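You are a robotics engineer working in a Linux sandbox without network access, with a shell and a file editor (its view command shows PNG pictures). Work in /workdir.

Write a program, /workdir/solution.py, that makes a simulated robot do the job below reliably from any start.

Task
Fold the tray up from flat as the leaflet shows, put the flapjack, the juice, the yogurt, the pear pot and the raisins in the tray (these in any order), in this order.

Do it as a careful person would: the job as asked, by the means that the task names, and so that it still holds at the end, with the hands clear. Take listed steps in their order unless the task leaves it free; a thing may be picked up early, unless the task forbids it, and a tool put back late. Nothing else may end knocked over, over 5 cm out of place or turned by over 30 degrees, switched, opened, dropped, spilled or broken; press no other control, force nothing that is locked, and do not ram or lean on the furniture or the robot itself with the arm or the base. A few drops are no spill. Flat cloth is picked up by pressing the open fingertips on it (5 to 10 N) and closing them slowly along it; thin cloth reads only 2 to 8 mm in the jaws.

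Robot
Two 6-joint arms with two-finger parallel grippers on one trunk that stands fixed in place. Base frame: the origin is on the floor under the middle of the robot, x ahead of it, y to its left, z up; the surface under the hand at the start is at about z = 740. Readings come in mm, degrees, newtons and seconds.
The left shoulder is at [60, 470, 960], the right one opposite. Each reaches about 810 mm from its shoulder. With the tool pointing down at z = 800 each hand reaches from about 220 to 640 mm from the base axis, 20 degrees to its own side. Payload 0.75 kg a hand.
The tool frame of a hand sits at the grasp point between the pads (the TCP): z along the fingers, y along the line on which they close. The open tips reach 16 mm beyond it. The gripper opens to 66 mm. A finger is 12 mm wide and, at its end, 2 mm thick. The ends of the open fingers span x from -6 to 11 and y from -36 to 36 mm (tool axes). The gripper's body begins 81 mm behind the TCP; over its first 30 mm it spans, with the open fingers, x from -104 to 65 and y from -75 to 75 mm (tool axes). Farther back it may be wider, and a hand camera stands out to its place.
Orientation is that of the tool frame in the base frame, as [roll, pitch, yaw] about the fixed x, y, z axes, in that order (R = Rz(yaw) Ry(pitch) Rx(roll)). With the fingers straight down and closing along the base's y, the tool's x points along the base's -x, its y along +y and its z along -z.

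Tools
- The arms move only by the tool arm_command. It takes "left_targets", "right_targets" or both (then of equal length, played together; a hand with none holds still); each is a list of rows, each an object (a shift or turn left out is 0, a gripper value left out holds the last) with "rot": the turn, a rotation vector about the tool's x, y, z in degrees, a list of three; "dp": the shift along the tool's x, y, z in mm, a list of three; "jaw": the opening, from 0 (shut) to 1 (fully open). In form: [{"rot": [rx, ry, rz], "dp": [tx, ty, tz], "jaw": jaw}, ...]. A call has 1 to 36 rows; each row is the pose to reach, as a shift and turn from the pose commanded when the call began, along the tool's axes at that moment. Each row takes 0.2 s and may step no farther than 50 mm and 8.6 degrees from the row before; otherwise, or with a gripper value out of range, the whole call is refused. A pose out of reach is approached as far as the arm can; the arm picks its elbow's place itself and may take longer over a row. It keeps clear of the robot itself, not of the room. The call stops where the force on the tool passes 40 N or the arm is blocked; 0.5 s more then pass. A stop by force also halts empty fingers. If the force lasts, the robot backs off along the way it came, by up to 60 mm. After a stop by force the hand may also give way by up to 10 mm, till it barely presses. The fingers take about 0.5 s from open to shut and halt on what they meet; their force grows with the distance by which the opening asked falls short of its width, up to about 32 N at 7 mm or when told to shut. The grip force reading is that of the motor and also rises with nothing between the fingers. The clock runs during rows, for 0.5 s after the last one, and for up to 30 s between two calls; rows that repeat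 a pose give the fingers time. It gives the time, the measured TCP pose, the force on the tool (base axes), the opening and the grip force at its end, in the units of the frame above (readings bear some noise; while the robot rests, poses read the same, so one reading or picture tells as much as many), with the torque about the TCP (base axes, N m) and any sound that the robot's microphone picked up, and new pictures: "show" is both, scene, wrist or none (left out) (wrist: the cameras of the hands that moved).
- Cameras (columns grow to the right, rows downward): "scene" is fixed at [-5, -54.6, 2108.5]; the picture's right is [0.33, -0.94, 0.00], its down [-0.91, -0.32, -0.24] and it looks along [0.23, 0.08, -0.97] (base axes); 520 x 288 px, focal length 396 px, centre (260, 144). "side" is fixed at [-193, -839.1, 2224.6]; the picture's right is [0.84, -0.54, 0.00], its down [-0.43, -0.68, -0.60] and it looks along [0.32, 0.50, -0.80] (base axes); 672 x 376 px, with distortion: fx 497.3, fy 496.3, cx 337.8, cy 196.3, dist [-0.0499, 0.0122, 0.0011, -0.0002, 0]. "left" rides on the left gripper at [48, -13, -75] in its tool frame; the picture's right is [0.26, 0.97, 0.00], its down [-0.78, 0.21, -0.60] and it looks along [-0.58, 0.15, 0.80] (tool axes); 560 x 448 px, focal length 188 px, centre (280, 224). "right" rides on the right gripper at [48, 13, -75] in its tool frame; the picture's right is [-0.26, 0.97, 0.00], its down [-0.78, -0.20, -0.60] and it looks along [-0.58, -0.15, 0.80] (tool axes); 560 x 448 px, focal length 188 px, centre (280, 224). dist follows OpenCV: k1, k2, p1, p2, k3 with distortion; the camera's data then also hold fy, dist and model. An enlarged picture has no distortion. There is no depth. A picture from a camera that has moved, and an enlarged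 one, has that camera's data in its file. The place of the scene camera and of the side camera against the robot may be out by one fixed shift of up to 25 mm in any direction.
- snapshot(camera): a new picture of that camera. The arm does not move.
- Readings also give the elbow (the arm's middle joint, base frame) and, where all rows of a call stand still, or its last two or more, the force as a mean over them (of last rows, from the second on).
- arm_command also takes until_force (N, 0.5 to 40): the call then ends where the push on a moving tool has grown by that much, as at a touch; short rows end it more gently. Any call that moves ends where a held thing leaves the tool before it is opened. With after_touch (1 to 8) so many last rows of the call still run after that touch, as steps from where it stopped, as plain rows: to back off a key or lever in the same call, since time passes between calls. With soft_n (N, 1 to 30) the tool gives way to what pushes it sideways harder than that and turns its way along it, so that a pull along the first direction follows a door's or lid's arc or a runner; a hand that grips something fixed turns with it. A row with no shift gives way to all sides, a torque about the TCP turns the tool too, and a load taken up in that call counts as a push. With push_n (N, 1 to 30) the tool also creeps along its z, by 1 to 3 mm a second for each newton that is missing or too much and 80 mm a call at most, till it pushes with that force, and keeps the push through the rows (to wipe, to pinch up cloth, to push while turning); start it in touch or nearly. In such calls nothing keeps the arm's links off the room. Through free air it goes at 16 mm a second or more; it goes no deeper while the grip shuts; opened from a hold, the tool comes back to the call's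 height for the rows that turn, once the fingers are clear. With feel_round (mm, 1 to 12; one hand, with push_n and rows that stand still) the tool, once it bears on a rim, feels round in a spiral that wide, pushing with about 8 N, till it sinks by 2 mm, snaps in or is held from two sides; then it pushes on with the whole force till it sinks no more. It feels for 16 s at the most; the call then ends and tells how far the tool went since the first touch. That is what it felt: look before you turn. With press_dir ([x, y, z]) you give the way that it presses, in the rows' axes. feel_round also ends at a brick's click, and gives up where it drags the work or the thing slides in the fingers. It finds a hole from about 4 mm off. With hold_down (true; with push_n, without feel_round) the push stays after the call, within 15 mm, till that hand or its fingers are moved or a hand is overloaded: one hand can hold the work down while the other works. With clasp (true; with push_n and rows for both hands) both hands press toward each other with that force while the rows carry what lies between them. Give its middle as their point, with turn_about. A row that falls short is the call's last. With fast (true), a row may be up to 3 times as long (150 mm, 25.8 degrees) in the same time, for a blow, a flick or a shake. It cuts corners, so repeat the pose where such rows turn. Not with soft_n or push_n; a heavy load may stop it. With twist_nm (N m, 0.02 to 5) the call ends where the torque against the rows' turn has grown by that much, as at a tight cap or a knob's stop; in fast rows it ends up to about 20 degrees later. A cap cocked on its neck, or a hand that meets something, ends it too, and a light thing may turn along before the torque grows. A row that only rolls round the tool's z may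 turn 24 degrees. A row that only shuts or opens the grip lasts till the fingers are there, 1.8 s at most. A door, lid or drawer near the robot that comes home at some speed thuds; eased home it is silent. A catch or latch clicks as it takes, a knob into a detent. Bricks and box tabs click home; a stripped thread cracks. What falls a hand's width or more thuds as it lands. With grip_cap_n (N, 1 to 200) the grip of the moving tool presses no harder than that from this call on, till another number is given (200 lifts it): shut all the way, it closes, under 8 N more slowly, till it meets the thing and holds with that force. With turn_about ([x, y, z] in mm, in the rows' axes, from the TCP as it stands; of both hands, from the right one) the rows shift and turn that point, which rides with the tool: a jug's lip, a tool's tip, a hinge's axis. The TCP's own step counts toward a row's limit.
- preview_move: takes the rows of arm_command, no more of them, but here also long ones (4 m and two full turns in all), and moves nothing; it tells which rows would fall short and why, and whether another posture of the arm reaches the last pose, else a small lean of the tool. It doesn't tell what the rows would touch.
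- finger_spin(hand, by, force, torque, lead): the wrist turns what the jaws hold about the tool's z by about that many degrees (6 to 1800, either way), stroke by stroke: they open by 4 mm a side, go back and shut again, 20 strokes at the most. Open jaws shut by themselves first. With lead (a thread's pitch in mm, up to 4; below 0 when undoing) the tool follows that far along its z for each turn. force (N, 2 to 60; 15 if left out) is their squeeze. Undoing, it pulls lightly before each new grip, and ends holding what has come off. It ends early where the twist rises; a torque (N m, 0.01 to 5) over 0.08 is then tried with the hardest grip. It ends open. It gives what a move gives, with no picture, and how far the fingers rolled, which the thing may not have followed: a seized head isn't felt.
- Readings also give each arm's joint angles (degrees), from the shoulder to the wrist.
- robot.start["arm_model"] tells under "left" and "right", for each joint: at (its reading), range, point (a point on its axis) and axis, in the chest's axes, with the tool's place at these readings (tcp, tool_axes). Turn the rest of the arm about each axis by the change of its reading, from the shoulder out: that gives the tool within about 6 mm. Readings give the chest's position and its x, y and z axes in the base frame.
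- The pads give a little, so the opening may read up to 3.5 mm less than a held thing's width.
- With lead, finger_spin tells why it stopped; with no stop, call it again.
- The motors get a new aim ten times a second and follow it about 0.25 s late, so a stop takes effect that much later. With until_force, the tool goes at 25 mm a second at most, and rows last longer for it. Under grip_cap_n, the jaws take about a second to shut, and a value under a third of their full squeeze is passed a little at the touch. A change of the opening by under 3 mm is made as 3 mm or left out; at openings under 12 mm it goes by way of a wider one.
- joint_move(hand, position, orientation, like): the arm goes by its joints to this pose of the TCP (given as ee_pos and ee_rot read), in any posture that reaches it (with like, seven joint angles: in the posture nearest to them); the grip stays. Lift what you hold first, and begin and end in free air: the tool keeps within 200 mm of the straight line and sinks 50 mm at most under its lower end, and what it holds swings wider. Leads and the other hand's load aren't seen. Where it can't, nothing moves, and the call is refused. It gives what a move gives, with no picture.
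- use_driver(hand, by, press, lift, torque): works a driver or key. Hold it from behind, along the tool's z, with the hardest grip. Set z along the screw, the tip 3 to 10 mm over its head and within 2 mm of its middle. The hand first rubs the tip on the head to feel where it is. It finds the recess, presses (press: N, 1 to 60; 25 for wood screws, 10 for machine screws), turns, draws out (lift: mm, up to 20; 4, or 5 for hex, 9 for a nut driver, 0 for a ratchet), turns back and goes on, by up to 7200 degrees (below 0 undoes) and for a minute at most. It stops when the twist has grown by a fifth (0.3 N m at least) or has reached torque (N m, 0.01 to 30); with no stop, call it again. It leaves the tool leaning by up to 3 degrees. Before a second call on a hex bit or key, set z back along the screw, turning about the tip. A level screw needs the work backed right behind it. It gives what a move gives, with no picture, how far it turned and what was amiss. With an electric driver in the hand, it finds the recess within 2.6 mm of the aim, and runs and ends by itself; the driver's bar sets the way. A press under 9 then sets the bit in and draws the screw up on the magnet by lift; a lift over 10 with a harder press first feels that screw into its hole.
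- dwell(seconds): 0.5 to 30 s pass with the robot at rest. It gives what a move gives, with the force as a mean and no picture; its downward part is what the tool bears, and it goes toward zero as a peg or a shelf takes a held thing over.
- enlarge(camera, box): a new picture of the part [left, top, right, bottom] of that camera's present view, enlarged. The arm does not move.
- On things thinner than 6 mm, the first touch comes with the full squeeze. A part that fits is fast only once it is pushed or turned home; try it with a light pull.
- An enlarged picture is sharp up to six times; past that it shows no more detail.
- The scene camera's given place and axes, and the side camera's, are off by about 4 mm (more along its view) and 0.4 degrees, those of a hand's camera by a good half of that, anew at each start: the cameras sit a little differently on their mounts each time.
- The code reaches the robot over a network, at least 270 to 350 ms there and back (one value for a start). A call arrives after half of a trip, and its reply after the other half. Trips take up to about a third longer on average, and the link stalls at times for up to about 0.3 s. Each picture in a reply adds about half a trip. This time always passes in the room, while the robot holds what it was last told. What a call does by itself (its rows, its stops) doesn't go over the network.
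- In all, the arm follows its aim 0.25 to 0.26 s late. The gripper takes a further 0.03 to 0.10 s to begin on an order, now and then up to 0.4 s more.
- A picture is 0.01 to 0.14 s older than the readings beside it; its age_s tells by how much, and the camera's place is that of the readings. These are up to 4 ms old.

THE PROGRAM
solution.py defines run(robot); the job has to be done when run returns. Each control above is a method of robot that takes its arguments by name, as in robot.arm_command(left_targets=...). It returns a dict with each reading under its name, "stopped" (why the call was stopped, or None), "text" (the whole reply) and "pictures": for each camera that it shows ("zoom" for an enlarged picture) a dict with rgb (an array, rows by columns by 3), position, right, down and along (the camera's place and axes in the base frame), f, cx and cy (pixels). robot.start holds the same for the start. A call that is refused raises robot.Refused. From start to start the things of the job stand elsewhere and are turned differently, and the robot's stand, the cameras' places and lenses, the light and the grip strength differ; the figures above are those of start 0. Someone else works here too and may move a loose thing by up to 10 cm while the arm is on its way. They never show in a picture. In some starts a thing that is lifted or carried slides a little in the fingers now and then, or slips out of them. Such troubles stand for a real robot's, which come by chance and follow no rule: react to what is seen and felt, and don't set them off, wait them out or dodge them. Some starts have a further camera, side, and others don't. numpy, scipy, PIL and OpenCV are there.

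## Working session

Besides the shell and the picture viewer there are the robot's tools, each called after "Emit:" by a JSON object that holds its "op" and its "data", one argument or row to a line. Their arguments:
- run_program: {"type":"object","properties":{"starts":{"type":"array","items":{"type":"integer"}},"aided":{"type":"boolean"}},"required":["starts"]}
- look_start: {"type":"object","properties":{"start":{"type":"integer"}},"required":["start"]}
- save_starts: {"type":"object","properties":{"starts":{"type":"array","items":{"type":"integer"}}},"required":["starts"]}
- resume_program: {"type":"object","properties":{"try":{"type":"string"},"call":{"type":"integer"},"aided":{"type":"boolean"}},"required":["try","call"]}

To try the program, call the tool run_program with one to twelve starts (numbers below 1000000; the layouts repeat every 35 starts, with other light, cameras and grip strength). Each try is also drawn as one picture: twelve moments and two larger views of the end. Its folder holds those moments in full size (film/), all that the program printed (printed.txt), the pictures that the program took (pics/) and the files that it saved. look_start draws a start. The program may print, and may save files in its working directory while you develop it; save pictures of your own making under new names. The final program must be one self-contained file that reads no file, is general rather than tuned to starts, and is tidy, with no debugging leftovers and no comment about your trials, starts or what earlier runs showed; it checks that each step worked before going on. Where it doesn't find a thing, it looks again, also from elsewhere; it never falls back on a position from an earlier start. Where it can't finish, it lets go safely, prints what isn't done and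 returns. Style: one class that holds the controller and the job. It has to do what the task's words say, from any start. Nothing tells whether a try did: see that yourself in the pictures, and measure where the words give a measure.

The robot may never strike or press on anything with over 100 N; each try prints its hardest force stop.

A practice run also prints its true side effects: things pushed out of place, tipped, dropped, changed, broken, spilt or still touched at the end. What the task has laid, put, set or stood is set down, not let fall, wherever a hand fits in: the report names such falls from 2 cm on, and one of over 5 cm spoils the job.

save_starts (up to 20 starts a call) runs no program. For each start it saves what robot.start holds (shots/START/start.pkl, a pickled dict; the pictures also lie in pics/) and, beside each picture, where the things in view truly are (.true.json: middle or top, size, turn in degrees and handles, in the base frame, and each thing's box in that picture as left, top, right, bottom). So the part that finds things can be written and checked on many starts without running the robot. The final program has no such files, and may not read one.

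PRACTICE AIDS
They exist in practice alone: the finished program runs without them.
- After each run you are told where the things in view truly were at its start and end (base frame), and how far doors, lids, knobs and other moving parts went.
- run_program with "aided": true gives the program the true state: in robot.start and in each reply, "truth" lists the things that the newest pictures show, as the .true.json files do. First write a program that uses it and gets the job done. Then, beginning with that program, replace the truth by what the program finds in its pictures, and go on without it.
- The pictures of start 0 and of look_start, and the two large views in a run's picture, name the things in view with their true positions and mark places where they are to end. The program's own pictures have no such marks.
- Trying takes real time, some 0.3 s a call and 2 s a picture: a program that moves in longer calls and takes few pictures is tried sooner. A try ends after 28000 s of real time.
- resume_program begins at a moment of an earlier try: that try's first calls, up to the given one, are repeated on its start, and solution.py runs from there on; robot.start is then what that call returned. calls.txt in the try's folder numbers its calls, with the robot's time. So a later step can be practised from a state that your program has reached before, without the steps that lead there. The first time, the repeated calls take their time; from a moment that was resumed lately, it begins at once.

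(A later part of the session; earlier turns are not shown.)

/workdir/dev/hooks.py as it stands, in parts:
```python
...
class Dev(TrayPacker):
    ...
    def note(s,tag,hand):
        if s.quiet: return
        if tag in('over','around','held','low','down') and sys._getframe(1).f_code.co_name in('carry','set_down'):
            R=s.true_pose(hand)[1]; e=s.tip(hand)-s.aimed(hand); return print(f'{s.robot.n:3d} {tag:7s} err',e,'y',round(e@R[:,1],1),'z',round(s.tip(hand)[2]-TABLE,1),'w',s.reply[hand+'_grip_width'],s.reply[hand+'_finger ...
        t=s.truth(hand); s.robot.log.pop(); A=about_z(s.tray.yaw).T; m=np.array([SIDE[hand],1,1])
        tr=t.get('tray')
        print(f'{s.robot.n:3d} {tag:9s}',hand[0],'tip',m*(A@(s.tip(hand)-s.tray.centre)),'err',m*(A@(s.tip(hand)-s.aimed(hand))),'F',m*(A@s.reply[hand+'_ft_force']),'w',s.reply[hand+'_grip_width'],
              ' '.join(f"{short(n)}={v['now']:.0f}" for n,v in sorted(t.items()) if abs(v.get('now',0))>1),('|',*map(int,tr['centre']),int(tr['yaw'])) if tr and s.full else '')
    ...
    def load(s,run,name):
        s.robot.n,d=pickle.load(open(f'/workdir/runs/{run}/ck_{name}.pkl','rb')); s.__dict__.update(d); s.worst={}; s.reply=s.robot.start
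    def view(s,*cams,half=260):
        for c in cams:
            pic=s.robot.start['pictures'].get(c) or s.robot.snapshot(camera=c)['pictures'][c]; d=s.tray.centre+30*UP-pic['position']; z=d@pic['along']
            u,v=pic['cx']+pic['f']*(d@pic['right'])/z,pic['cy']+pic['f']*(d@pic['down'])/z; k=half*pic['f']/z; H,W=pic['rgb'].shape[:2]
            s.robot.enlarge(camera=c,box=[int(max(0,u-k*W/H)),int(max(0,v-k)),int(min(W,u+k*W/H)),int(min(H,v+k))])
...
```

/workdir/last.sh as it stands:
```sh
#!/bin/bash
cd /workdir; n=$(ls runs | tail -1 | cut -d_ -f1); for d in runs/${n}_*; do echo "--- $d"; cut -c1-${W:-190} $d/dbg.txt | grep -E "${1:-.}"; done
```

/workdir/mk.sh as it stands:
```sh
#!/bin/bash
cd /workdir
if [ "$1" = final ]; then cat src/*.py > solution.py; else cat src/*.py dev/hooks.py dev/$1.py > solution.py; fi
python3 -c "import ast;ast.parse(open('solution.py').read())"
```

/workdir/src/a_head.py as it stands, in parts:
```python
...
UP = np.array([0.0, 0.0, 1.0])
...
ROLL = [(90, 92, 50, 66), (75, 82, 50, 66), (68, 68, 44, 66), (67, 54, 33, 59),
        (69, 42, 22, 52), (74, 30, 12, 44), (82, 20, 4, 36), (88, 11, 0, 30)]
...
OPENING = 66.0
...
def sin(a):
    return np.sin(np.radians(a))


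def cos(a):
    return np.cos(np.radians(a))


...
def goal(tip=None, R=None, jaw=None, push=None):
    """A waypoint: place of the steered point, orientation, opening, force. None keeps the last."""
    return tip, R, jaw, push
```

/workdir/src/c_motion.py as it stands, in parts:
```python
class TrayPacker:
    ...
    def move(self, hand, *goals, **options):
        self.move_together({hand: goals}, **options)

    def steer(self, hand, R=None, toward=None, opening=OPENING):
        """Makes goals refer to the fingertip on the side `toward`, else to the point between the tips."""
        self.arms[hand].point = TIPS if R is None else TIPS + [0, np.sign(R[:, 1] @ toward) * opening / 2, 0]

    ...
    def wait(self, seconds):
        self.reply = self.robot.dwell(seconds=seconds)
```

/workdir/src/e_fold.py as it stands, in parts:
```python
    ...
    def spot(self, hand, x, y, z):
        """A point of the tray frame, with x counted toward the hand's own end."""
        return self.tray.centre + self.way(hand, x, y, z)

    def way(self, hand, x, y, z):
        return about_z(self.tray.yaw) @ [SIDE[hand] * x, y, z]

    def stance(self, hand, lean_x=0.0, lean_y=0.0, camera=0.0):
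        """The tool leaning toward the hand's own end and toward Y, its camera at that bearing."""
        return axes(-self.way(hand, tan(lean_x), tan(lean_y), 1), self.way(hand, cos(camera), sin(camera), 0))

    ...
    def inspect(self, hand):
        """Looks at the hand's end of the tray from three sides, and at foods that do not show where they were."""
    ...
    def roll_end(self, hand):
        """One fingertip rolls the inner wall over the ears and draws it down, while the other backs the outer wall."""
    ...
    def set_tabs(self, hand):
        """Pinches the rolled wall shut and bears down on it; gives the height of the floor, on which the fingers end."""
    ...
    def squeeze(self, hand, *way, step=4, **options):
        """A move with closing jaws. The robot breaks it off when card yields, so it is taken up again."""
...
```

Emit:
{"op": "resume_program", "data": {
  "try": "059_start7",
  "call": 344,
  "aided": true
}}

```text
start 7: the program ran to its end; ended at 768 s after 29 calls; force stops 0; side effects: togo is still touched; togo right inner is still touched; picture: runs/060_start7/film.png
truly, at the start (base frame, mm): tray middle [423.0, -91.0, 741.0], turned 72.0 degrees; flapjack middle [472.0, -526.0, 751.0], turned -112.0 degrees; tray inside top [419.0, -90.0, 743.0], turned 72.0 degrees; juice middle [259.0, 2.0, 792.0], turned 63.0 degrees; yogurt middle [494.0, -342.0, 783.0], turned 45.0 degrees; pear pot middle [297.0, -388.0, 764.0], turned -168.0 degrees; raisins middle [246.0, 323.0, 776.0], turned 156.0 degrees; tray left inner wall middle [362.0, -281.0, 741.0], turned to 0.0 degrees (shut 90.0, open 0.0); tray left wall top middle [371.0, -253.0, 741.0], turned to 0.0 degrees (shut 90.0, open 0.0);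 tray back wall middle [324.0, -60.0, 741.0], turned to 0.0 degrees (shut 90.0, open 0.0); tray left front ear middle [476.0, -260.0, 741.0], turned to 0.0 degrees (shut 90.0, open 0.0); tray left outer wall middle [380.0, -225.0, 741.0], turned to 0.0 degrees (shut 90.0, open 0.0); tray right back ear middle [370.0, 77.0, 741.0], turned to 0.0 degrees (shut 90.0, open 0.0); tray right outer wall middle [465.0, 42.0, 741.0], turned to 0.0 degrees (shut 90.0, open 0.0); tray left back ear middle [282.0, -198.0, 741.0], turned to 0.0 degrees (shut 90.0, open 0.0); tray right wall top middle [474.0, 70.0, 741.0], turned to 0.0 degrees (shut 90.0, open 0.0)
truly, at the end (base frame, mm): tray middle [404.0, -32.0, 741.0], turned 91.0 degrees; flapjack middle [472.0, -526.0, 751.0], turned -112.0 degrees; tray inside top [400.0, -32.0, 743.0], turned 91.0 degrees; juice middle [359.0, 383.0, 792.0], turned 63.0 degrees; yogurt middle [339.0, -516.0, 783.0], turned 46.0 degrees; pear pot middle [297.0, -388.0, 764.0], turned -168.0 degrees; raisins middle [246.0, 323.0, 776.0], turned 156.0 degrees; tray right inner wall middle [402.0, 64.0, 770.0], turned to 61.2 degrees (shut 90.0, open 0.0); tray right outer wall middle [402.0, 82.0, 768.0], turned to 88.7 degrees (shut 90.0, open 0.0); tray right wall top middle [402.0, 79.0, 794.0], turned to 94.8 degrees (shut 90.0, open 0.0); tray right back ear middle [357.0, 77.0, 769.0], turned to 89.5 degrees (shut 90.0, open 0.0); tray front wall middle [483.0, -30.0, 768.0], turned to 85.6 degrees (shut 90.0, open 0.0); tray left front ear middle [452.0, -148.0, 769.0], turned to 77.7 degrees (shut 90.0, open 0.0); tray back wall middle [326.0, -34.0, 768.0], turned to 85.6 degrees (shut 90.0, open 0.0); tray left back ear middle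 [363.0, -150.0, 769.0], turned to 78.4 degrees (shut 90.0, open 0.0); tray left outer wall middle [408.0, -172.0, 742.0], turned to 0.1 degrees (shut 90.0, open 0.0)
truly, parts that move: tray left inner wall turns from 90 (shut) to 0 (open) degrees: 0 at the start, 0 to 0 on the way, -0 at the end; tray left wall top turns from 90 (shut) to 0 (open) degrees: 0 at the start, 0 to 0.2 on the way, 0.2 at the end; tray back wall turns from 90 (shut) to 0 (open) degrees: 0 at the start, 0 to 152.7 on the way, 85.6 at the end; tray left front ear turns from 90 (shut) to 0 (open) degrees: 0 at the start, -33.4 to 137.3 on the way, 77.7 at the end; tray left outer wall turns from 90 (shut) to 0 (open) degrees: 0 at the start, 0 to 0.1 on the way, 0.1 at the end; tray right back ear turns from 90 (shut) to 0 (open) degrees: 0 at the start, -27 to 140.7 on the way, 89.5 at the end; tray right outer wall turns from 90 (shut) to 0 (open) degrees: 0 at the start, 0 to 90.6 on the way, 88.7 at the end; tray left back ear turns from 90 (shut) to 0 (open) degrees: 0 at the start, -51.7 to 138.5 on the way, 78.4 at the end
```

```bash
cd /workdir && W=230 ./last.sh; ls runs/060*/pics
```

```text
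--- runs/060_start7
347 (160, 76) l tip [180.3   1.1  50.6] err [-0.9  1.1 -0.1] F [ 2.  -3.4  3.2] w 65.6 bw=83 fw=78 lbe=78 lfe=78 rbe=82 rfe=78 riw=18 row=49 rwt=21 ('|', 404, -32, 741, 91)
349 (135, 88) l tip [156.6   0.3  60.6] err [ 0.4  0.3 -2.2] F [ 0.7 -0.5 -3.3] w 65.6 bw=83 fw=78 lbe=78 lfe=78 rbe=85 rfe=82 riw=18 row=63 rwt=21 ('|', 404, -32, 741, 91)
351 (110, 95) l tip [133.3   0.2  67.5] err [ 2.   0.2 -2.2] F [ 3.7 -2.9  2.5] w 65.6 bw=83 fw=78 lbe=78 lfe=78 rbe=87 rfe=86 riw=19 row=75 rwt=24 ('|', 404, -32, 741, 91)
353 (90, 92)  l tip [112.4   1.   64.7] err [ 1.2  1.  -2.1] F [ 3.4 -4.   2.2] w 65.6 bw=83 fw=78 lbe=78 lfe=78 rbe=89 rfe=89 riw=20 row=86 rwt=25 ('|', 404, -32, 741, 91)
355 (75, 82)  l tip [98.1  0.8 55.2] err [ 1.9  0.8 -1.6] F [ 4.3 -3.9  2.6] w 65.6 bw=83 fw=78 lbe=78 lfe=78 rbe=90 rfe=93 riw=27 row=90 rwt=34 ('|', 404, -32, 741, 91)
357 (68, 68)  l tip [92.9  1.2 45.2] err [1.2 1.2 0.1] F [ 4.2 -4.2  4.5] w 65.6 bw=83 fw=78 lbe=78 lfe=78 rbe=91 rfe=95 riw=35 row=91 rwt=45 ('|', 404, -32, 741, 91)
361 (67, 54)  l tip [93.   0.9 37.8] err [ 1.2  0.9 -0.1] F [ 4.  -1.6  4.2] w 59.2 bw=84 fw=80 lbe=78 lfe=78 rbe=91 rfe=94 riw=46 row=91 rwt=52 ('|', 404, -32, 741, 91)
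363 (69, 42)  l tip [92.4  0.6 32.9] err [-0.7  0.6  0.6] F [ 3.4 -2.9  4.5] w 53.4 bw=84 fw=82 lbe=78 lfe=78 rbe=91 rfe=94 riw=50 row=90 rwt=62 ('|', 404, -32, 741, 91)
367 (74, 30)  l tip [94.3  0.6 26.2] err [-1.2  0.6  0.8] F [ 3.5 -3.3  3.6] w 43.8 bw=84 fw=84 lbe=78 lfe=78 rbe=90 rfe=92 riw=55 row=90 rwt=74 ('|', 404, -32, 741, 91)
369 (82, 20)  l tip [99.2  0.3 19.2] err [-0.8  0.3  0.4] F [ 3.8 -3.9  3.3] w 36.5 bw=85 fw=85 lbe=78 lfe=78 rbe=89 rfe=89 riw=57 row=88 rwt=88 ('|', 404, -32, 741, 91)
371 (88, 11)  l tip [101.1  -0.4  10.9] err [-1.9 -0.4 -0.1] F [ 4.3 -3.2  2.6] w 30.4 bw=86 fw=86 lbe=78 lfe=78 rbe=90 rfe=90 riw=61 row=89 rwt=95 ('|', 404, -32, 741, 91)
394_left.json
394_left.png
397_left.json
397_left.png
399_left.json
399_left.png
401_left.json
401_left.png
403_left.json
403_left.png
405_left.json
405_left.png
407_left.json
407_left.png
408_side.json
408_side.png
409_zoom.json
409_zoom.png
411_left.json
411_left.png
413_left.json
413_left.png
414_side.json
414_side.png
415_zoom.json
415_zoom.png
417_left.json
417_left.png
419_left.json
419_left.png
421_left.json
421_left.png
422_side.json
422_side.png
423_zoom.json
423_zoom.png
```

```bash
cd /workdir && for r in 059_start18 054_start15; do echo == $r; grep -E "ear over|INSPECT" runs/$r/dbg.txt | sed -n 4,18p | sed -E 's/tip \[[^]]*\] err \[[^]]*\] F \[[^]]*\]//' | cut -c1-170; done
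```

```text
== 059_start18
INSPECT right 215 [399.2 -40.9 -90.6] 0.68 [ 86 -12   0   0   0   0   0] [394.0, -39.0] -90.0 [87 ? 0 0 -0 0 ?] t 406.2
INSPECT right 227 [398.9 -40.4 -90.6] 0.7 [ 86 -12   1   0   1   0   0] [393.0, -38.0] -90.0 [87 -12 0 ? 0 0 ?] t 429.6
INSPECT right 240 [399.6 -37.  -91. ] 0.68 [ 86 -12   1  16   1  -1  -1] [394.0, -35.0] -90.0 [86 -12 -0 ? 0 0 ?] t 455.9
INSPECT right 254 [399.5 -36.7 -90.6] 0.7 [ 85 -12  24  15   1   0  -1] [394.0, -34.0] -90.0 [86 -11 24 ? -0 0 ?] t 488.5
INSPECT right 272 [400.1 -35.9 -90.3] 0.73 [ 85 -12  91 -26   1  -1  -1] [395.0, -34.0] -90.0 [86 -11 91 ? 0 0 ?] t 537.4
275 ear over  r  w 66.0 bw=82 fw=91 lbe=-12 rbe=139 rfe=-27 
INSPECT right 284 [400.1 -36.1 -90.4] 0.74 [ 79  84  91 -26   1  -2   0] [395.0, -34.0] -90.0 [80 79 91 ? 0 0 ?] t 570.0
287 ear over  r  w 66.0 bw=80 fw=86 lbe=-12 rbe=127 rfe=142 
INSPECT right 296 [400.5 -36.1 -90.4] 0.74 [76 84 86 84  1 -1  0] [394.0, -34.0] -90.0 [80 79 86 81 0 ? ?] t 602.2
INSPECT left 308 [398.2 -36.7 -90.2] 0.7 [ 79 -12  86 -26  -1   0   1] [394.0, -36.0] -90.0 [80 -12 86 ? 0 ? ?] t 628.0
311 ear over  l  w 66.0 bw=80 fw=86 lbe=138 lfe=-27 rbe=79 rfe=81 
INSPECT left 320 [398.  -37.  -90.2] 0.75 [ 79  84  86 -26  -1   0   1] [394.0, -36.0] -90.0 [78 78 86 ? 0 ? ?] t 660.6
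323 ear over  l  w 66.0 bw=78 fw=83 lbe=125 lfe=136 rbe=79 rfe=81 
INSPECT left 332 [397.8 -37.1 -90.3] 0.75 [78 84 83 85 -1  0  1] [393.0, -36.0] -90.0 [78 78 83 77 ? ? ?] t 692.7
INSPECT left 345 [398.  -39.1 -90.5] 0.77 [79 84 83 85 -1 14  5] [393.0, -39.0] -90.0 [78 78 83 77 ? ? ?] t 718.5
== 054_start15
INSPECT  right 266 [397.  -42.6 -91. ] 0.6 [398.0, -44.0, 741.0] -91.0 [0, -11, 0, -18, 0, 0, 0, 0, 0, 0, 0, 86] t 446.9
INSPECT  right 275 [395.5 -40.7 -91. ] 0.69 [397.0, -42.0, 741.0] -91.0 [0, -11, 0, -15, 0, 0, 0, 0, 0, 0, 0, 86] t 460.0
INSPECT  right 285 [395.5 -37.6 -91.5] 0.56 [396.0, -39.0, 741.0] -92.0 [0, -11, 41, -15, 0, 0, 0, 0, 0, 0, 0, 86] t 476.8
INSPECT  right 296 [395.7 -36.9 -91.3] 0.69 [397.0, -39.0, 741.0] -92.0 [0, -11, 14, -15, 0, 0, 0, 0, 0, 0, 24, 86] t 500.3
INSPECT  right 311 [396.4 -38.2 -90.9] 0.65 [397.0, -38.0, 741.0] -91.0 [-25, -11, -28, -15, 0, 0, 0, 0, 0, 0, 90, 86] t 540.8
315 ear over  r  w 0.0 bw=86 fw=90 lbe=-11 rbe=142 rfe=-25 
INSPECT  right 321 [396.5 -37.5 -90.9] 0.77 [397.0, -39.0, 741.0] -91.0 [-25, -11, -25, 80, 0, 0, 0, 0, 0, 0, 90, 83] t 561.7
325 ear over  r  w 0.0 bw=83 fw=92 lbe=-11 rbe=80 rfe=146 
INSPECT  right 331 [397.8 -36.1 -90.6] 0.77 [399.0, -37.0, 741.0] -91.0 [-25, -11, 83, 80, 0, 0, 0, 0, 0, 0, 87, 83] t 582.4
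INSPECT  left 340 [398.5 -35.1 -90.6] 0.75 [399.0, -39.0, 741.0] -91.0 [-25, -11, 83, 80, 0, 0, 0, 0, 0, 0, 87, 83] t 598.4
344 ear over  l  w 0.0 bw=86 fw=87 lbe=145 rbe=80 rfe=83 
INSPECT  left 350 [398.2 -35.5 -90.6] 0.75 [399.0, -40.0, 741.0] -91.0 [-25, 82, 83, 80, 0, 0, 0, 0, 0, 0, 87, 83] t 619.2
354 ear over  l  w 0.0 bw=83 fw=91 lbe=82 lfe=142 rbe=80 rfe=83 
INSPECT  left 360 [398.  -35.3 -90.6] 0.76 [399.0, -40.0, 741.0] -91.0 [81, 82, 83, 80, 0, 0, 0, 0, 0, 0, 89, 83] t 640.1
INSPECT  left 370 [398.1 -36.5 -91. ] 0.57 [399.0, -41.0, 741.0] -91.0 [81, 82, 83, 80, 29, 0, 0, 0, 26, 0, 89, 83] t 656.7
```

```bash
cd /workdir && cat > dev/k2.py <<'EOF'
def square(self,hand,s):
    R = self.stance(hand, 15, 5 * s, 180)
    inward=self.way(hand,0,-s,0)
    self.steer(hand, R, -inward)
    self.move(hand, goal(self.spot(hand, 75, s * 98, 130), R, OPENING), goal(self.spot(hand, 75, s * 98, 44)), free=True)
    self.move(hand, goal(self.spot(hand, 75, s * 76, 44)), goal(push=3*inward), step=8); self.note('sq',hand)
    self.wait(5)
    self.move(hand, goal(self.spot(hand, 75, s * 95, 44),push=np.zeros(3)),goal(self.spot(hand, 75, s * 95, 130)), step=15); self.note('sq off',hand)
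def exp(j):
    j.load('059_start7','344'); hand='left'; self=j; j.full=True
    j.roll_end(hand); j.set_tabs(hand); j.inspect(hand)
    for s in(1,-1): square(j,hand,s)
    j.inspect(hand)
    j.roll_end(hand); j.set_tabs(hand); j.inspect(hand)
EOF
./mk.sh k2
```

```text
(no output)
```

Emit:
{"op": "resume_program", "data": {
  "try": "059_start7",
  "call": 344,
  "aided": true
}}

```text
start 7: the program ran to its end; ended at 852 s after 57 calls; force stops 0; side effects: togo is still touched; picture: runs/061_start7/film.png
truly, at the start (base frame, mm): tray middle [423.0, -91.0, 741.0], turned 72.0 degrees; flapjack middle [472.0, -526.0, 751.0], turned -112.0 degrees; tray inside top [419.0, -90.0, 743.0], turned 72.0 degrees; juice middle [259.0, 2.0, 792.0], turned 63.0 degrees; yogurt middle [494.0, -342.0, 783.0], turned 45.0 degrees; pear pot middle [297.0, -388.0, 764.0], turned -168.0 degrees; raisins middle [246.0, 323.0, 776.0], turned 156.0 degrees; tray left inner wall middle [362.0, -281.0, 741.0], turned to 0.0 degrees (shut 90.0, open 0.0); tray left wall top middle [371.0, -253.0, 741.0], turned to 0.0 degrees (shut 90.0, open 0.0); tray back wall middle [324.0, -60.0, 741.0], turned to 0.0 degrees (shut 90.0, open 0.0); tray left front ear middle [476.0, -260.0, 741.0], turned to 0.0 degrees (shut 90.0, open 0.0); tray left outer wall middle [380.0, -225.0, 741.0], turned to 0.0 degrees (shut 90.0, open 0.0); tray right back ear middle [370.0, 77.0, 741.0], turned to 0.0 degrees (shut 90.0, open 0.0); tray right outer wall middle [465.0, 42.0, 741.0], turned to 0.0 degrees (shut 90.0, open 0.0); tray left back ear middle [282.0, -198.0, 741.0], turned to 0.0 degrees (shut 90.0, open 0.0); tray right wall top middle [474.0,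 70.0, 741.0], turned to 0.0 degrees (shut 90.0, open 0.0)
truly, at the end (base frame, mm): tray middle [403.0, -31.0, 741.0], turned 92.0 degrees; flapjack middle [472.0, -526.0, 751.0], turned -112.0 degrees; tray inside top [399.0, -32.0, 743.0], turned 92.0 degrees; juice middle [359.0, 383.0, 792.0], turned 63.0 degrees; yogurt middle [339.0, -516.0, 783.0], turned 46.0 degrees; pear pot middle [297.0, -388.0, 764.0], turned -168.0 degrees; raisins middle [246.0, 323.0, 776.0], turned 156.0 degrees; tray front wall middle [482.0, -29.0, 768.0], turned to 84.7 degrees (shut 90.0, open 0.0); tray back wall middle [327.0, -34.0, 768.0], turned to 90.8 degrees (shut 90.0, open 0.0); tray left back ear middle [364.0, -150.0, 766.0], turned to 78.3 degrees (shut 90.0, open 0.0); tray left front ear middle [452.0, -147.0, 770.0], turned to 77.6 degrees (shut 90.0, open 0.0); tray left outer wall middle [407.0, -171.0, 742.0], turned to 0.2 degrees (shut 90.0, open 0.0); tray left wall top middle [408.0, -201.0, 742.0], turned to 0.2 degrees (shut 90.0, open 0.0); tray right back ear middle [358.0, 78.0, 766.0], turned to 88.3 degrees (shut 90.0, open 0.0); tray left inner wall middle [409.0, -231.0, 742.0], turned to -0.0 degrees (shut 90.0, open 0.0); tray right front ear middle [444.0, 84.0, 770.0], turned to 83.5 degrees (shut 90.0, open 0.0)
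truly, parts that move: tray left inner wall turns from 90 (shut) to 0 (open) degrees: 0 at the start, 0 to 0 on the way, -0 at the end; tray left wall top turns from 90 (shut) to 0 (open) degrees: 0 at the start, 0 to 0.2 on the way, 0.2 at the end; tray back wall turns from 90 (shut) to 0 (open) degrees: 0 at the start, 0 to 91.7 on the way, 90.8 at the end; tray left front ear turns from 90 (shut) to 0 (open) degrees: 0 at the start, 0 to 77.7 on the way, 77.6 at the end; tray left outer wall turns from 90 (shut) to 0 (open) degrees: 0 at the start, 0 to 0.2 on the way, 0.2 at the end; tray right back ear turns from 90 (shut) to 0 (open) degrees: 0 at the start, 0 to 89.7 on the way, 88.3 at the end; tray right outer wall turns from 90 (shut) to 0 (open) degrees: 0 at the start, 0 to 90.1 on the way, 51.5 at the end; tray left back ear turns from 90 (shut) to 0 (open) degrees: 0 at the start, 0 to 78.4 on the way, 78.3 at the end
```

```bash
cd /workdir && W=230 ./last.sh
```

```text
--- runs/061_start7
348 low       l tip [101.3   0.   11.7] err [-1.7  0.   0.7] F [ 4.3 -3.2  3. ] w 28.8 bw=84 fw=84 lbe=78 lfe=78 rbe=89 rfe=89 riw=80 row=88 rwt=77 ('|', 404, -32, 741, 91)
350 pinched   l tip [109.8   0.5  10.6] err [-0.   0.5 -1.4] F [-7.   4.3  0. ] w 8.3 bw=85 fw=85 lbe=78 lfe=78 rbe=90 rfe=90 riw=111 row=90 rwt=70 ('|', 405, -33, 741, 91)
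352 down      l tip [109.9   0.6  10.5] err [ 0.1  0.1 -0.1] F [-5.4  4.4 24.5] w 8.3 bw=85 fw=85 lbe=78 lfe=78 rbe=90 rfe=90 riw=110 row=90 rwt=70 ('|', 405, -33, 741, 91)
354 floor     l tip [111.3  -1.8   3.3] err [ 1.5 -1.8 -0.7] F [ 2.5 -3.4 22. ] w 9.0 bw=85 fw=85 lbe=78 lfe=78 rbe=90 rfe=90 riw=109 row=90 rwt=71 ('|', 404, -31, 741, 91)
INSPECT left 363 [398.  -37.4 -89. ] 0.77 [ 86 -94  84  84  51  35  67] [404.0, -31.0] 91.0 [84 83 85 83 ? ? 64] t 770.3
366 sq        l tip [77.6 76.  33.7] err [  2.6  -0.  -10.3] F [-5.6  9.8  2.9] w 65.9 bw=85 fw=92 lbe=78 lfe=78 rbe=82 rfe=89 riw=64 row=46 rwt=39 ('|', 404, -31, 741, 91)
369 sq off    l tip [ 75.3  96.5 122.3] err [ 0.3  1.5 -7.7] F [ 0.2 -0.4 -3.7] w 65.9 bw=85 fw=86 lbe=78 lfe=78 rfe=83 riw=64 rwt=39 ('|', 403, -31, 741, 92)
372 sq        l tip [ 75.  -78.7  43.7] err [-0.  -2.7 -0.3] F [ 6.7 -9.9  4.1] w 65.9 bw=92 fw=86 lbe=78 lfe=78 rbe=89 rfe=83 riw=64 row=46 rwt=39 ('|', 403, -31, 741, 92)
375 sq off    l tip [ 73.2 -94.9 125.9] err [-1.8  0.1 -4.1] F [ 0.2 -0.5 -3.6] w 65.9 bw=92 fw=86 lbe=78 lfe=78 rbe=89 riw=64 rwt=39 ('|', 403, -31, 741, 92)
INSPECT left 382 [396.8 -33.5 -88.8] 0.68 [87 76 91 81 50 39 64] [403.0, -31.0] 92.0 [86 83 92 89 ? ? ?] t 814.6
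386 low       l tip [100.1  -2.8  10.8] err [-2.9 -2.8 -0.2] F [ 3.2 -3.7  1.3] w 31.4 bw=91 fw=85 lbe=78 lfe=78 rbe=90 rfe=89 riw=98 row=88 rwt=61 ('|', 403, -32, 741, 92)
388 pinched   l tip [106.5  -2.2   9.2] err [-3.3 -2.2 -2.8] F [-9.3  5.3  0.1] w 8.0 bw=91 fw=85 lbe=78 lfe=78 rbe=90 rfe=90 riw=113 row=90 rwt=67 ('|', 403, -32, 741, 92)
390 down      l tip [106.7  -2.1   9.1] err [ 0.2  0.1 -0.1] F [-5.4  6.  23.7] w 8.0 bw=91 fw=85 lbe=78 lfe=78 rbe=90 rfe=90 riw=113 row=90 rwt=67 ('|', 403, -32, 741, 92)
392 floor     l tip [107.   -4.4   3.2] err [-2.8 -4.4 -0.8] F [-9.   2.9 13.4] w 9.0 bw=91 fw=85 lbe=78 lfe=78 rbe=90 rfe=90 riw=112 row=90 rwt=68 ('|', 403, -32, 741, 92)
INSPECT left 401 [396.5 -37.4 -88.8] 0.78 [86 80 90 84 51 34 71] [403.0, -31.0] 92.0 [85 84 91 88 ? ? ?] t 851.6
```

```bash
cd /workdir && cat > dev/k2.py <<'EOF'
def roll(self,hand):
    def inner_tip(x, z, lean, opening=OPENING, force=0):
        R = self.stance(hand, lean, 0, -90)
        return goal(self.spot(hand, x + opening / 2 * cos(lean), 0, z - opening / 2 * sin(lean)), R, opening, -force * UP)
    self.steer(hand)
    self.move(hand, inner_tip(205, 125, 50), inner_tip(195, 72, 50), free=True)
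    self.move(hand, inner_tip(160, 76, 50), inner_tip(135, 88, 50), inner_tip(110, 95, 50), step=15)
    self.squeeze(hand, *(inner_tip(*p) for p in [(90,92,50,66),(75,82,50,66),(72,66,50,66),(94,46,50,33)]), step=7, angle=4); self.note('bite',hand)
    self.squeeze(hand, inner_tip(94,46,50,33,12),goal(),goal()); self.note('press',hand); self.view('side',half=130)
    self.squeeze(hand, inner_tip(94,46,50,33),*(inner_tip(*p) for p in ROLL[-3:]), step=7, angle=4); self.note('low',hand)
def exp(j):
    j.load('059_start7','344'); hand='left'; self=j; j.full=True
    j.roll_end(hand); j.set_tabs(hand); j.inspect(hand)
    roll(j,hand); j.set_tabs(hand); j.inspect(hand)
EOF
./mk.sh k2
```

```text
(no output)
```

Emit:
{"op": "resume_program", "data": {
  "try": "059_start7",
  "call": 344,
  "aided": true
}}

```text
start 7: the program ran to its end; ended at 816 s after 44 calls; force stops 0; side effects: togo is still touched; picture: runs/062_start7/film.png
truly, at the start (base frame, mm): tray middle [423.0, -91.0, 741.0], turned 72.0 degrees; flapjack middle [472.0, -526.0, 751.0], turned -112.0 degrees; tray inside top [419.0, -90.0, 743.0], turned 72.0 degrees; juice middle [259.0, 2.0, 792.0], turned 63.0 degrees; yogurt middle [494.0, -342.0, 783.0], turned 45.0 degrees; pear pot middle [297.0, -388.0, 764.0], turned -168.0 degrees; raisins middle [246.0, 323.0, 776.0], turned 156.0 degrees; tray left inner wall middle [362.0, -281.0, 741.0], turned to 0.0 degrees (shut 90.0, open 0.0); tray left wall top middle [371.0, -253.0, 741.0], turned to 0.0 degrees (shut 90.0, open 0.0); tray back wall middle [324.0, -60.0, 741.0], turned to 0.0 degrees (shut 90.0, open 0.0); tray left front ear middle [476.0, -260.0, 741.0], turned to 0.0 degrees (shut 90.0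, open 0.0); tray left outer wall middle [380.0, -225.0, 741.0], turned to 0.0 degrees (shut 90.0, open 0.0); tray right back ear middle [370.0, 77.0, 741.0], turned to 0.0 degrees (shut 90.0, open 0.0); tray right outer wall middle [465.0, 42.0, 741.0], turned to 0.0 degrees (shut 90.0, open 0.0); tray left back ear middle [282.0, -198.0, 741.0], turned to 0.0 degrees (shut 90.0, open 0.0); tray right wall top middle [474.0, 70.0, 741.0], turned to 0.0 degrees (shut 90.0, open 0.0)
truly, at the end (base frame, mm): tray middle [405.0, -34.0, 741.0], turned 91.0 degrees; flapjack middle [472.0, -526.0, 751.0], turned -112.0 degrees; tray inside top [401.0, -34.0, 743.0], turned 91.0 degrees; juice middle [359.0, 383.0, 792.0], turned 63.0 degrees; yogurt middle [339.0, -516.0, 783.0], turned 46.0 degrees; pear pot middle [297.0, -388.0, 764.0], turned -168.0 degrees; raisins middle [246.0, 323.0, 776.0], turned 156.0 degrees; tray front wall middle [482.0, -32.0, 768.0], turned to 88.0 degrees (shut 90.0, open 0.0); tray back wall middle [327.0, -35.0, 768.0], turned to 88.1 degrees (shut 90.0, open 0.0); tray left front ear middle [451.0, -150.0, 768.0], turned to 77.6 degrees (shut 90.0, open 0.0); tray left back ear middle [363.0, -151.0, 768.0], turned to 78.3 degrees (shut 90.0, open 0.0); tray left outer wall middle [407.0, -174.0, 742.0], turned to 0.2 degrees (shut 90.0, open 0.0); tray left wall top middle [408.0, -203.0, 742.0], turned to 0.2 degrees (shut 90.0, open 0.0); tray right inner wall middle [403.0, 73.0, 769.0], turned to 92.9 degrees (shut 90.0, open 0.0); tray right outer wall middle [402.0, 80.0, 768.0], turned to 89.5 degrees (shut 90.0, open 0.0); tray right wall top middle [402.0, 77.0, 795.0], turned to 86.3 degrees (shut 90.0, open 0.0)
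truly, parts that move: tray left inner wall turns from 90 (shut) to 0 (open) degrees: 0 at the start, 0 to 0 on the way, -0 at the end; tray left wall top turns from 90 (shut) to 0 (open) degrees: 0 at the start, 0 to 0.2 on the way, 0.2 at the end; tray back wall turns from 90 (shut) to 0 (open) degrees: 0 at the start, 0 to 88.1 on the way, 88.1 at the end; tray left front ear turns from 90 (shut) to 0 (open) degrees: 0 at the start, 0 to 77.7 on the way, 77.6 at the end; tray left outer wall turns from 90 (shut) to 0 (open) degrees: 0 at the start, 0 to 0.2 on the way, 0.2 at the end; tray right back ear turns from 90 (shut) to 0 (open) degrees: 0 at the start, 0 to 89.9 on the way, 89.6 at the end; tray right outer wall turns from 90 (shut) to 0 (open) degrees: 0 at the start, 0 to 90.4 on the way, 89.5 at the end; tray left back ear turns from 90 (shut) to 0 (open) degrees: 0 at the start, 0 to 78.4 on the way, 78.3 at the end
```

```bash
cd /workdir && W=230 ./last.sh
```

```text
--- runs/062_start7
348 low       l tip [101.1  -0.3  12.7] err [-1.9 -0.3  1.7] F [ 4.1 -3.9  3.8] w 30.1 bw=86 fw=86 lbe=78 lfe=78 rbe=90 rfe=90 riw=56 row=90 rwt=98 ('|', 404, -32, 741, 91)
350 pinched   l tip [109.9  -0.   13.3] err [ 0.1 -0.   1.3] F [ 4.3 -2.3  6.9] w 9.6 bw=86 fw=86 lbe=78 lfe=78 rbe=90 rfe=90 riw=110 row=90 rwt=70 ('|', 405, -32, 741, 91)
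352 down      l tip [110.6   0.2  12.4] err [ 0.8  0.3 -0.9] F [-4.8  3.2 24.9] w 8.3 bw=86 fw=86 lbe=78 lfe=78 rbe=90 rfe=90 riw=102 row=90 rwt=78 ('|', 405, -32, 741, 91)
   !! 353 heard: click, click
354 floor     l tip [111.2  -2.8   3.3] err [ 1.4 -2.8 -0.7] F [ 5.2 -5.7 22.7] w 9.0 bw=88 fw=88 lbe=78 lfe=78 rbe=90 rfe=90 riw=99 row=90 rwt=82 ('|', 404, -31, 741, 91)
INSPECT left 363 [397.8 -37.6 -89.3] 0.76 [89 84 88 86 89 90 90] [404.0, -31.0] 91.0 [88 ? 88 ? 90 81 98] t 770.9
367 bite      l tip [104.2   1.6  31.9] err [-0.4  1.6 -1.4] F [-0.7 -0.   1.9] w 33.3 bw=88 fw=88 lbe=78 lfe=78 rbe=90 rfe=90 riw=98 row=90 rwt=82 ('|', 404, -33, 741, 91)
369 press     l tip [105.    1.   28.4] err [ 0.4  1.  -5. ] F [-6.3  2.7 16. ] w 35.5 bw=88 fw=88 lbe=78 lfe=78 rbe=90 rfe=90 riw=94 row=90 rwt=86 ('|', 404, -33, 741, 91)
373 low       l tip [101.9  -2.5   9.8] err [-1.1 -2.5 -1.2] F [ 6.3 -3.8  0.4] w 29.4 bw=88 fw=88 lbe=78 lfe=78 rbe=90 rfe=90 riw=94 row=90 rwt=86 ('|', 404, -33, 741, 91)
375 pinched   l tip [108.7  -0.7   8.5] err [-1.1 -0.7 -3.5] F [-7.1  5.5  0.2] w 8.3 bw=88 fw=88 lbe=78 lfe=78 rbe=90 rfe=90 riw=94 row=90 rwt=86 ('|', 405, -34, 741, 91)
377 down      l tip [108.8  -0.4   8.3] err [ 0.1  0.3 -0.2] F [-4.9  6.4 34.9] w 8.3 bw=88 fw=88 lbe=78 lfe=78 rbe=90 rfe=90 riw=94 row=90 rwt=87 ('|', 405, -34, 741, 91)
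379 floor     l tip [109.2  -2.5   3.1] err [-0.6 -2.5 -0.9] F [ 2.7 -4.3 22.1] w 9.0 bw=88 fw=88 lbe=78 lfe=78 rbe=90 rfe=90 riw=93 row=90 rwt=87 ('|', 405, -34, 741, 91)
INSPECT left 388 [398.3 -39.6 -89.7] 0.76 [90 85 88 86 89 90 90] [405.0, -34.0] 91.0 [88 ? 88 ? 90 86 93] t 815.5
```

```bash
cd /workdir && ls && wc -l src/*.py dev/hooks.py dev/k2.py && cat mk.sh last.sh sum.sh && cat dev/k2.py && cat dev/hooks.py
```

```text
data
dev
geo.py
last.sh
mk.sh
pics
runs
shots
solution.py
src
start0
sum.sh
tools_truth.py
v
  182 src/a_head.py
  323 src/b_shapes.py
  179 src/c_motion.py
  185 src/d_look.py
  275 src/e_fold.py
  247 src/f_foods.py
  135 src/g_job.py
  130 dev/hooks.py
   14 dev/k2.py
 1670 total
#!/bin/bash
cd /workdir
if [ "$1" = final ]; then cat src/*.py > solution.py; else cat src/*.py dev/hooks.py dev/$1.py > solution.py; fi
python3 -c "import ast;ast.parse(open('solution.py').read())"
#!/bin/bash
cd /workdir; n=$(ls runs | tail -1 | cut -d_ -f1); for d in runs/${n}_*; do echo "--- $d"; cut -c1-${W:-190} $d/dbg.txt | grep -E "${1:-.}"; done
#!/bin/bash
date; W=170 /workdir/last.sh "SETBACK|STEP|HEIGHT|END|MOVED|BLANK|!!|Not done${1:+|$1}" | sed -E "s/; the commanded.*//; s/[()',]//g" | awk '/^STEP/{printf "%s:%s%s ",$2,substr($3,1,1),$4; next}{print}'
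def roll(self,hand):
    def inner_tip(x, z, lean, opening=OPENING, force=0):
        R = self.stance(hand, lean, 0, -90)
        return goal(self.spot(hand, x + opening / 2 * cos(lean), 0, z - opening / 2 * sin(lean)), R, opening, -force * UP)
    self.steer(hand)
    self.move(hand, inner_tip(205, 125, 50), inner_tip(195, 72, 50), free=True)
    self.move(hand, inner_tip(160, 76, 50), inner_tip(135, 88, 50), inner_tip(110, 95, 50), step=15)
    self.squeeze(hand, *(inner_tip(*p) for p in [(90,92,50,66),(75,82,50,66),(72,66,50,66),(94,46,50,33)]), step=7, angle=4); self.note('bite',hand)
    self.squeeze(hand, inner_tip(94,46,50,33,12),goal(),goal()); self.note('press',hand); self.view('side',half=130)
    self.squeeze(hand, inner_tip(94,46,50,33),*(inner_tip(*p) for p in ROLL[-3:]), step=7, angle=4); self.note('low',hand)
def exp(j):
    j.load('059_start7','344'); hand='left'; self=j; j.full=True
    j.roll_end(hand); j.set_tabs(hand); j.inspect(hand)
    roll(j,hand); j.set_tabs(hand); j.inspect(hand)


# ======================================================================= development hooks
import pickle, os, sys
from scipy.spatial import cKDTree
np.set_printoptions(precision=1, suppress=True, linewidth=200, legacy='1.25')
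_print=print
def print(*a):
    if os.environ.get('FAKE'): return _print(*a)
    with open('dbg.txt','a') as f: _print(*a,file=f)
CAL={31:{'right':[0.52,0.87,-1.27,-2.19,1.68,2.36],'left':[0.27,0.54,-1.13,-1.75,1.87,-1.23]},
     4:{'right':[-1.99,-0.6,0.45,4.73,0.25,2.78],'left':[1.58,-0.89,1.71,-1.86,-3.89,-4.34]}}
def _box(lo,hi,d=9):
    g=np.stack(np.meshgrid(*[np.linspace(a,b,max(2,int((b-a)/d)+1)) for a,b in zip(lo,hi)]),-1).reshape(-1,3)
    return g[np.any((g==lo)|(g==hi),1)]
def _cloud(hand,jaw):
    P=[_box((-20,-76,-100),(20,76,-75)),_box((-25,-30,-200),(25,30,-100)),_box((-104,-22,-150),(-60,22,-105)),_box((-60,-12,-140),(-25,12,-115)),
       _box((40,0,-100),(65,26,-72))*[1,SIDE[hand],1]]
    for z in np.linspace(16,-75,12):
        w=min(5.5+(16-z)*.32,22); t=min(2+(16-z)*.44,30)
        P+=[np.array([[2.5+a*w,s*(jaw/2+b*t),z] for a in(-1,0,1) for b in(0,1) for s in(1,-1)])]
    return np.vstack(P)
def _body(hand,p,R,jaw):
    q=inverse(hand,p,R); s=SIDE[hand]; A=about_z(s*q[0])@about_y(q[1]); e=np.array([60,-470*s,960.])+A@[59.6,0,300]; w=p-200*R[:,2]
    ring=np.array([[cos(a),sin(a),0] for a in range(0,360,45)])*27@(A@about_y(q[2])).T
    return np.vstack([p+_cloud(hand,jaw)@R.T]+[e+(w-e)*u+ring for u in np.linspace(0,1.05,25)])
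def true_folds(T):
    flip=abs(wrap(T['tray']['yaw']+90))>90; F={}
    g=lambda n:T.get('tray '+n,{}).get('now',0)
    for s in(1,-1):
        w='back' if (s==1)!=flip else 'front'; F['wall',s]=g(w+' wall')
        for h in SIDE:
            e=OTHER[h] if flip else h; F['ear',h,s]=g(f'{e} {w} ear'); F['outer',h]=g(e+' outer wall'); F['top',h]=g(e+' wall top'); F['inner',h]=g(e+' inner wall')
    return F
def short(n): return ''.join(w[0] for w in n.replace('tray ','').split())
class Calls:
    def __init__(s,r,n): s.r=r; s.n=n; s.log=[]; s.start=r.start; s.Refused=r.Refused
    def __getattr__(s,k):
        def f(**kw):
            s.n+=1; rep=getattr(s.r,k)(**kw)
            if k in('snapshot','enlarge'): s.log.append((s.n,k,kw,rep))
            for ln in rep.get('text','').split('\n') if k!='preview_move' else []:
                if any(w in ln for w in('out of reach','stopped','sound','heard','click')): print('   !!',s.n,ln[:220])
            return rep
        return f
class Dev(TrayPacker):
    quiet=False; full=False
    def __init__(s,robot):
        if all(h in robot.start.get('pictures',{}) for h in SIDE): super().__init__(robot)
        else: s.robot=robot
        s.known={}; s.worst={}; s.packed=set(); s.trouble=None; s.tried=Counter()
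    def prepare(s): super().prepare(); print('tray',s.tray,'t',s.reply['t']); s.save('survey')
    def place_blank(s): super().place_blank(); s.save('slid')
    def fold_tray(s): super().fold_tray(); s.save('folded')
    def carry(s,name,spots): s.save(str(s.robot.n),False); print('CARRY',name,s.robot.n); super().carry(name,spots)
    def note_view(s,view,seen,quality,pairs): print('view',view.camera,view.joints,seen,round(quality,2),len(pairs.share),pairs.sought)
    def note_plan(s,name,plan):
        g=plan.grasp; print('PLAN',name,g.hand,'w',g.width,'lean',round(np.degrees(np.arccos(-g.R[2,2]))),'gcost',round(g.cost),'cost',round(plan.cost),'from',s.foods[name].position,'to',plan.middle,'spin',round(plan.spin),'lift',plan.lifts[0],plan.lifts[-1],'t',s.reply['t'])
    def note_food(s,name,hand):
        t={t['name']:t for t in s.robot.log[-1][3].get('truth',[])}.get(name,{}); f=s.foods[name]; print('  seen',name,f.position,round(bearing(f.R[:,0])),round(f.R[2,2],1),round(f.score,2),'true',t.get('centre'),t.get('yaw'),t.get('tilt'))
    def true_folds(s):
        return true_folds(s.known)
    def note_folds(s,hand,creases,x,q):
        T={t['name']:t for l in s.robot.log[-3:] for t in l[3].get('truth',[])}; s.known.update(T); msg=''
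        if 'tray' in s.known:
            class D(dict):
                def get(d,k,_): return d[k] if k in d else {'now':np.nan}
            F=true_folds(D(T,tray=s.known['tray'])); t=s.known['tray']; msg=f"{t['centre'][:2]} {t['yaw']} ["+' '.join(f'{F[c]:.0f}'.replace('nan','?') for c in creases)+']'
        print('INSPECT',hand,s.robot.n,x[:3],round(q,2),np.int32(np.round(x[3:])),msg,'t',s.reply['t'])
    def inspect(s,hand):
        old={n:f.position for n,f in s.foods.items()}; super().inspect(hand); s.save(str(s.robot.n),False)
        for n,f in s.foods.items():
            if np.linalg.norm(f.position-old[n])>8: print('MOVED seen',n,old[n],f.position,round(f.score,2))
    def find_blank(s,hand):
        want=np.r_[s.tray.centre[:2],s.tray.yaw]; super().find_blank(hand); t={t['name']:t for t in s.robot.log[-1][3].get('truth',[])}.get('tray',{}); print('BLANK',hand,'meant',want,'seen',s.tray.centre[:2],round(s.tray.yaw,1),t.get('centre'),t.get('yaw'),'t',s.reply['t'])
    def cheat_cal(s,st):
        for h in SIDE: s.arms[h].offsets=np.array(CAL[st][h]); s.resync(h)
    def truth(s,*cams):
        out={}
        for c in cams: out.update({t['name']:t for t in s.robot.snapshot(camera=c).get('truth',[])})
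        s.known.update(out); return out
    def cheat_tray(s,*cams):
        t=s.truth(*cams) if cams else {t['name']:t for t in s.robot.start['truth']}
        if 'tray' not in t: t=s.truth('side','scene')
        t=t['tray']; s.flip=abs(wrap(t['yaw']+90))>90
        s.tray=SimpleNamespace(centre=np.array([*t['centre'][:2],TABLE]),yaw=wrap(t['yaw']+90,180)-90)
    def note(s,tag,hand):
        if s.quiet: return
        if tag in('over','around','held','low','down') and sys._getframe(1).f_code.co_name in('carry','set_down'):
            R=s.true_pose(hand)[1]; e=s.tip(hand)-s.aimed(hand); return print(f'{s.robot.n:3d} {tag:7s} err',e,'y',round(e@R[:,1],1),'z',round(s.tip(hand)[2]-TABLE,1),'w',s.reply[hand+'_grip_width'],s.reply[hand+'_finger_force'])
        t=s.truth(hand); s.robot.log.pop(); A=about_z(s.tray.yaw).T; m=np.array([SIDE[hand],1,1])
        tr=t.get('tray')
        print(f'{s.robot.n:3d} {tag:9s}',hand[0],'tip',m*(A@(s.tip(hand)-s.tray.centre)),'err',m*(A@(s.tip(hand)-s.aimed(hand))),'F',m*(A@s.reply[hand+'_ft_force']),'w',s.reply[hand+'_grip_width'],
              ' '.join(f"{short(n)}={v['now']:.0f}" for n,v in sorted(t.items()) if abs(v.get('now',0))>1),('|',*map(int,tr['centre']),int(tr['yaw'])) if tr and s.full else '')
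    def lead(s,hand,rows,free):
        o=OTHER[hand]; tree=cKDTree(_body(o,*s.arms[o].aim,s.arms[o].jaw)); who=sys._getframe(2).f_code.co_name
        f=sys._getframe(1)
        while f.f_code.co_name in('move','move_together','<dictcomp>'): f=f.f_back
        who=f.f_code.co_name
        for p,R,j,_ in rows:
            q=inverse(hand,p,R)
            if q is None: continue
            B=_body(hand,p,R,j); d=tree.query(B)[0].min(); far=B[np.linalg.norm(B-p-R@TIPS,axis=1)>60]
            plate=np.min(np.hypot(np.maximum(B[:,0]-170,0),np.maximum(B[:,2]-833,0)))
            v=np.array([d,far[:,2].min()-TABLE,plate,np.min(np.minimum(q-RANGE[:,0],RANGE[:,1]-q)),q[4],606-np.linalg.norm(p-200*R[:,2]-[60,-470*SIDE[hand],960])])
            if os.environ.get('FAKE'): s.__dict__.setdefault('swept',[]).append(B)
            k=(who,hand); s.worst[k]=np.minimum(s.worst.get(k,v),v)
        return super().lead(hand,rows,free)
    def report(s):
        print('clearances: hands table plate joint q5 reach')
        for k,v in s.worst.items(): print('  ',k,np.round(v))
        np.save('/tmp/swept.npy',np.vstack(s.swept))
    def save(s,name,say=True):
        d={k:v for k,v in s.__dict__.items() if k not in('robot','reply')}; d['reply']={k:v for k,v in s.reply.items() if k!='pictures'}
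        pickle.dump((s.robot.n,d),open(f'ck_{name}.pkl','wb'))
        if say: print('== checkpoint',name,'call',s.robot.n)
    def load(s,run,name):
        s.robot.n,d=pickle.load(open(f'/workdir/runs/{run}/ck_{name}.pkl','rb')); s.__dict__.update(d); s.worst={}; s.reply=s.robot.start
    def view(s,*cams,half=260):
        for c in cams:
            pic=s.robot.start['pictures'].get(c) or s.robot.snapshot(camera=c)['pictures'][c]; d=s.tray.centre+30*UP-pic['position']; z=d@pic['along']
            u,v=pic['cx']+pic['f']*(d@pic['right'])/z,pic['cy']+pic['f']*(d@pic['down'])/z; k=half*pic['f']/z; H,W=pic['rgb'].shape[:2]
            s.robot.enlarge(camera=c,box=[int(max(0,u-k*W/H)),int(max(0,v-k)),int(min(W,u+k*W/H)),int(min(H,v+k))])
def run(robot):
    job=Dev(Calls(robot,0))
    try: exp(job)
    except Setback as e: print('SETBACK',e); _print('SETBACK',e)
    finally:
        if os.environ.get('FAKE'): job.report()
        else: pickle.dump((robot.start,job.robot.log),open('log.pkl','wb'))
```

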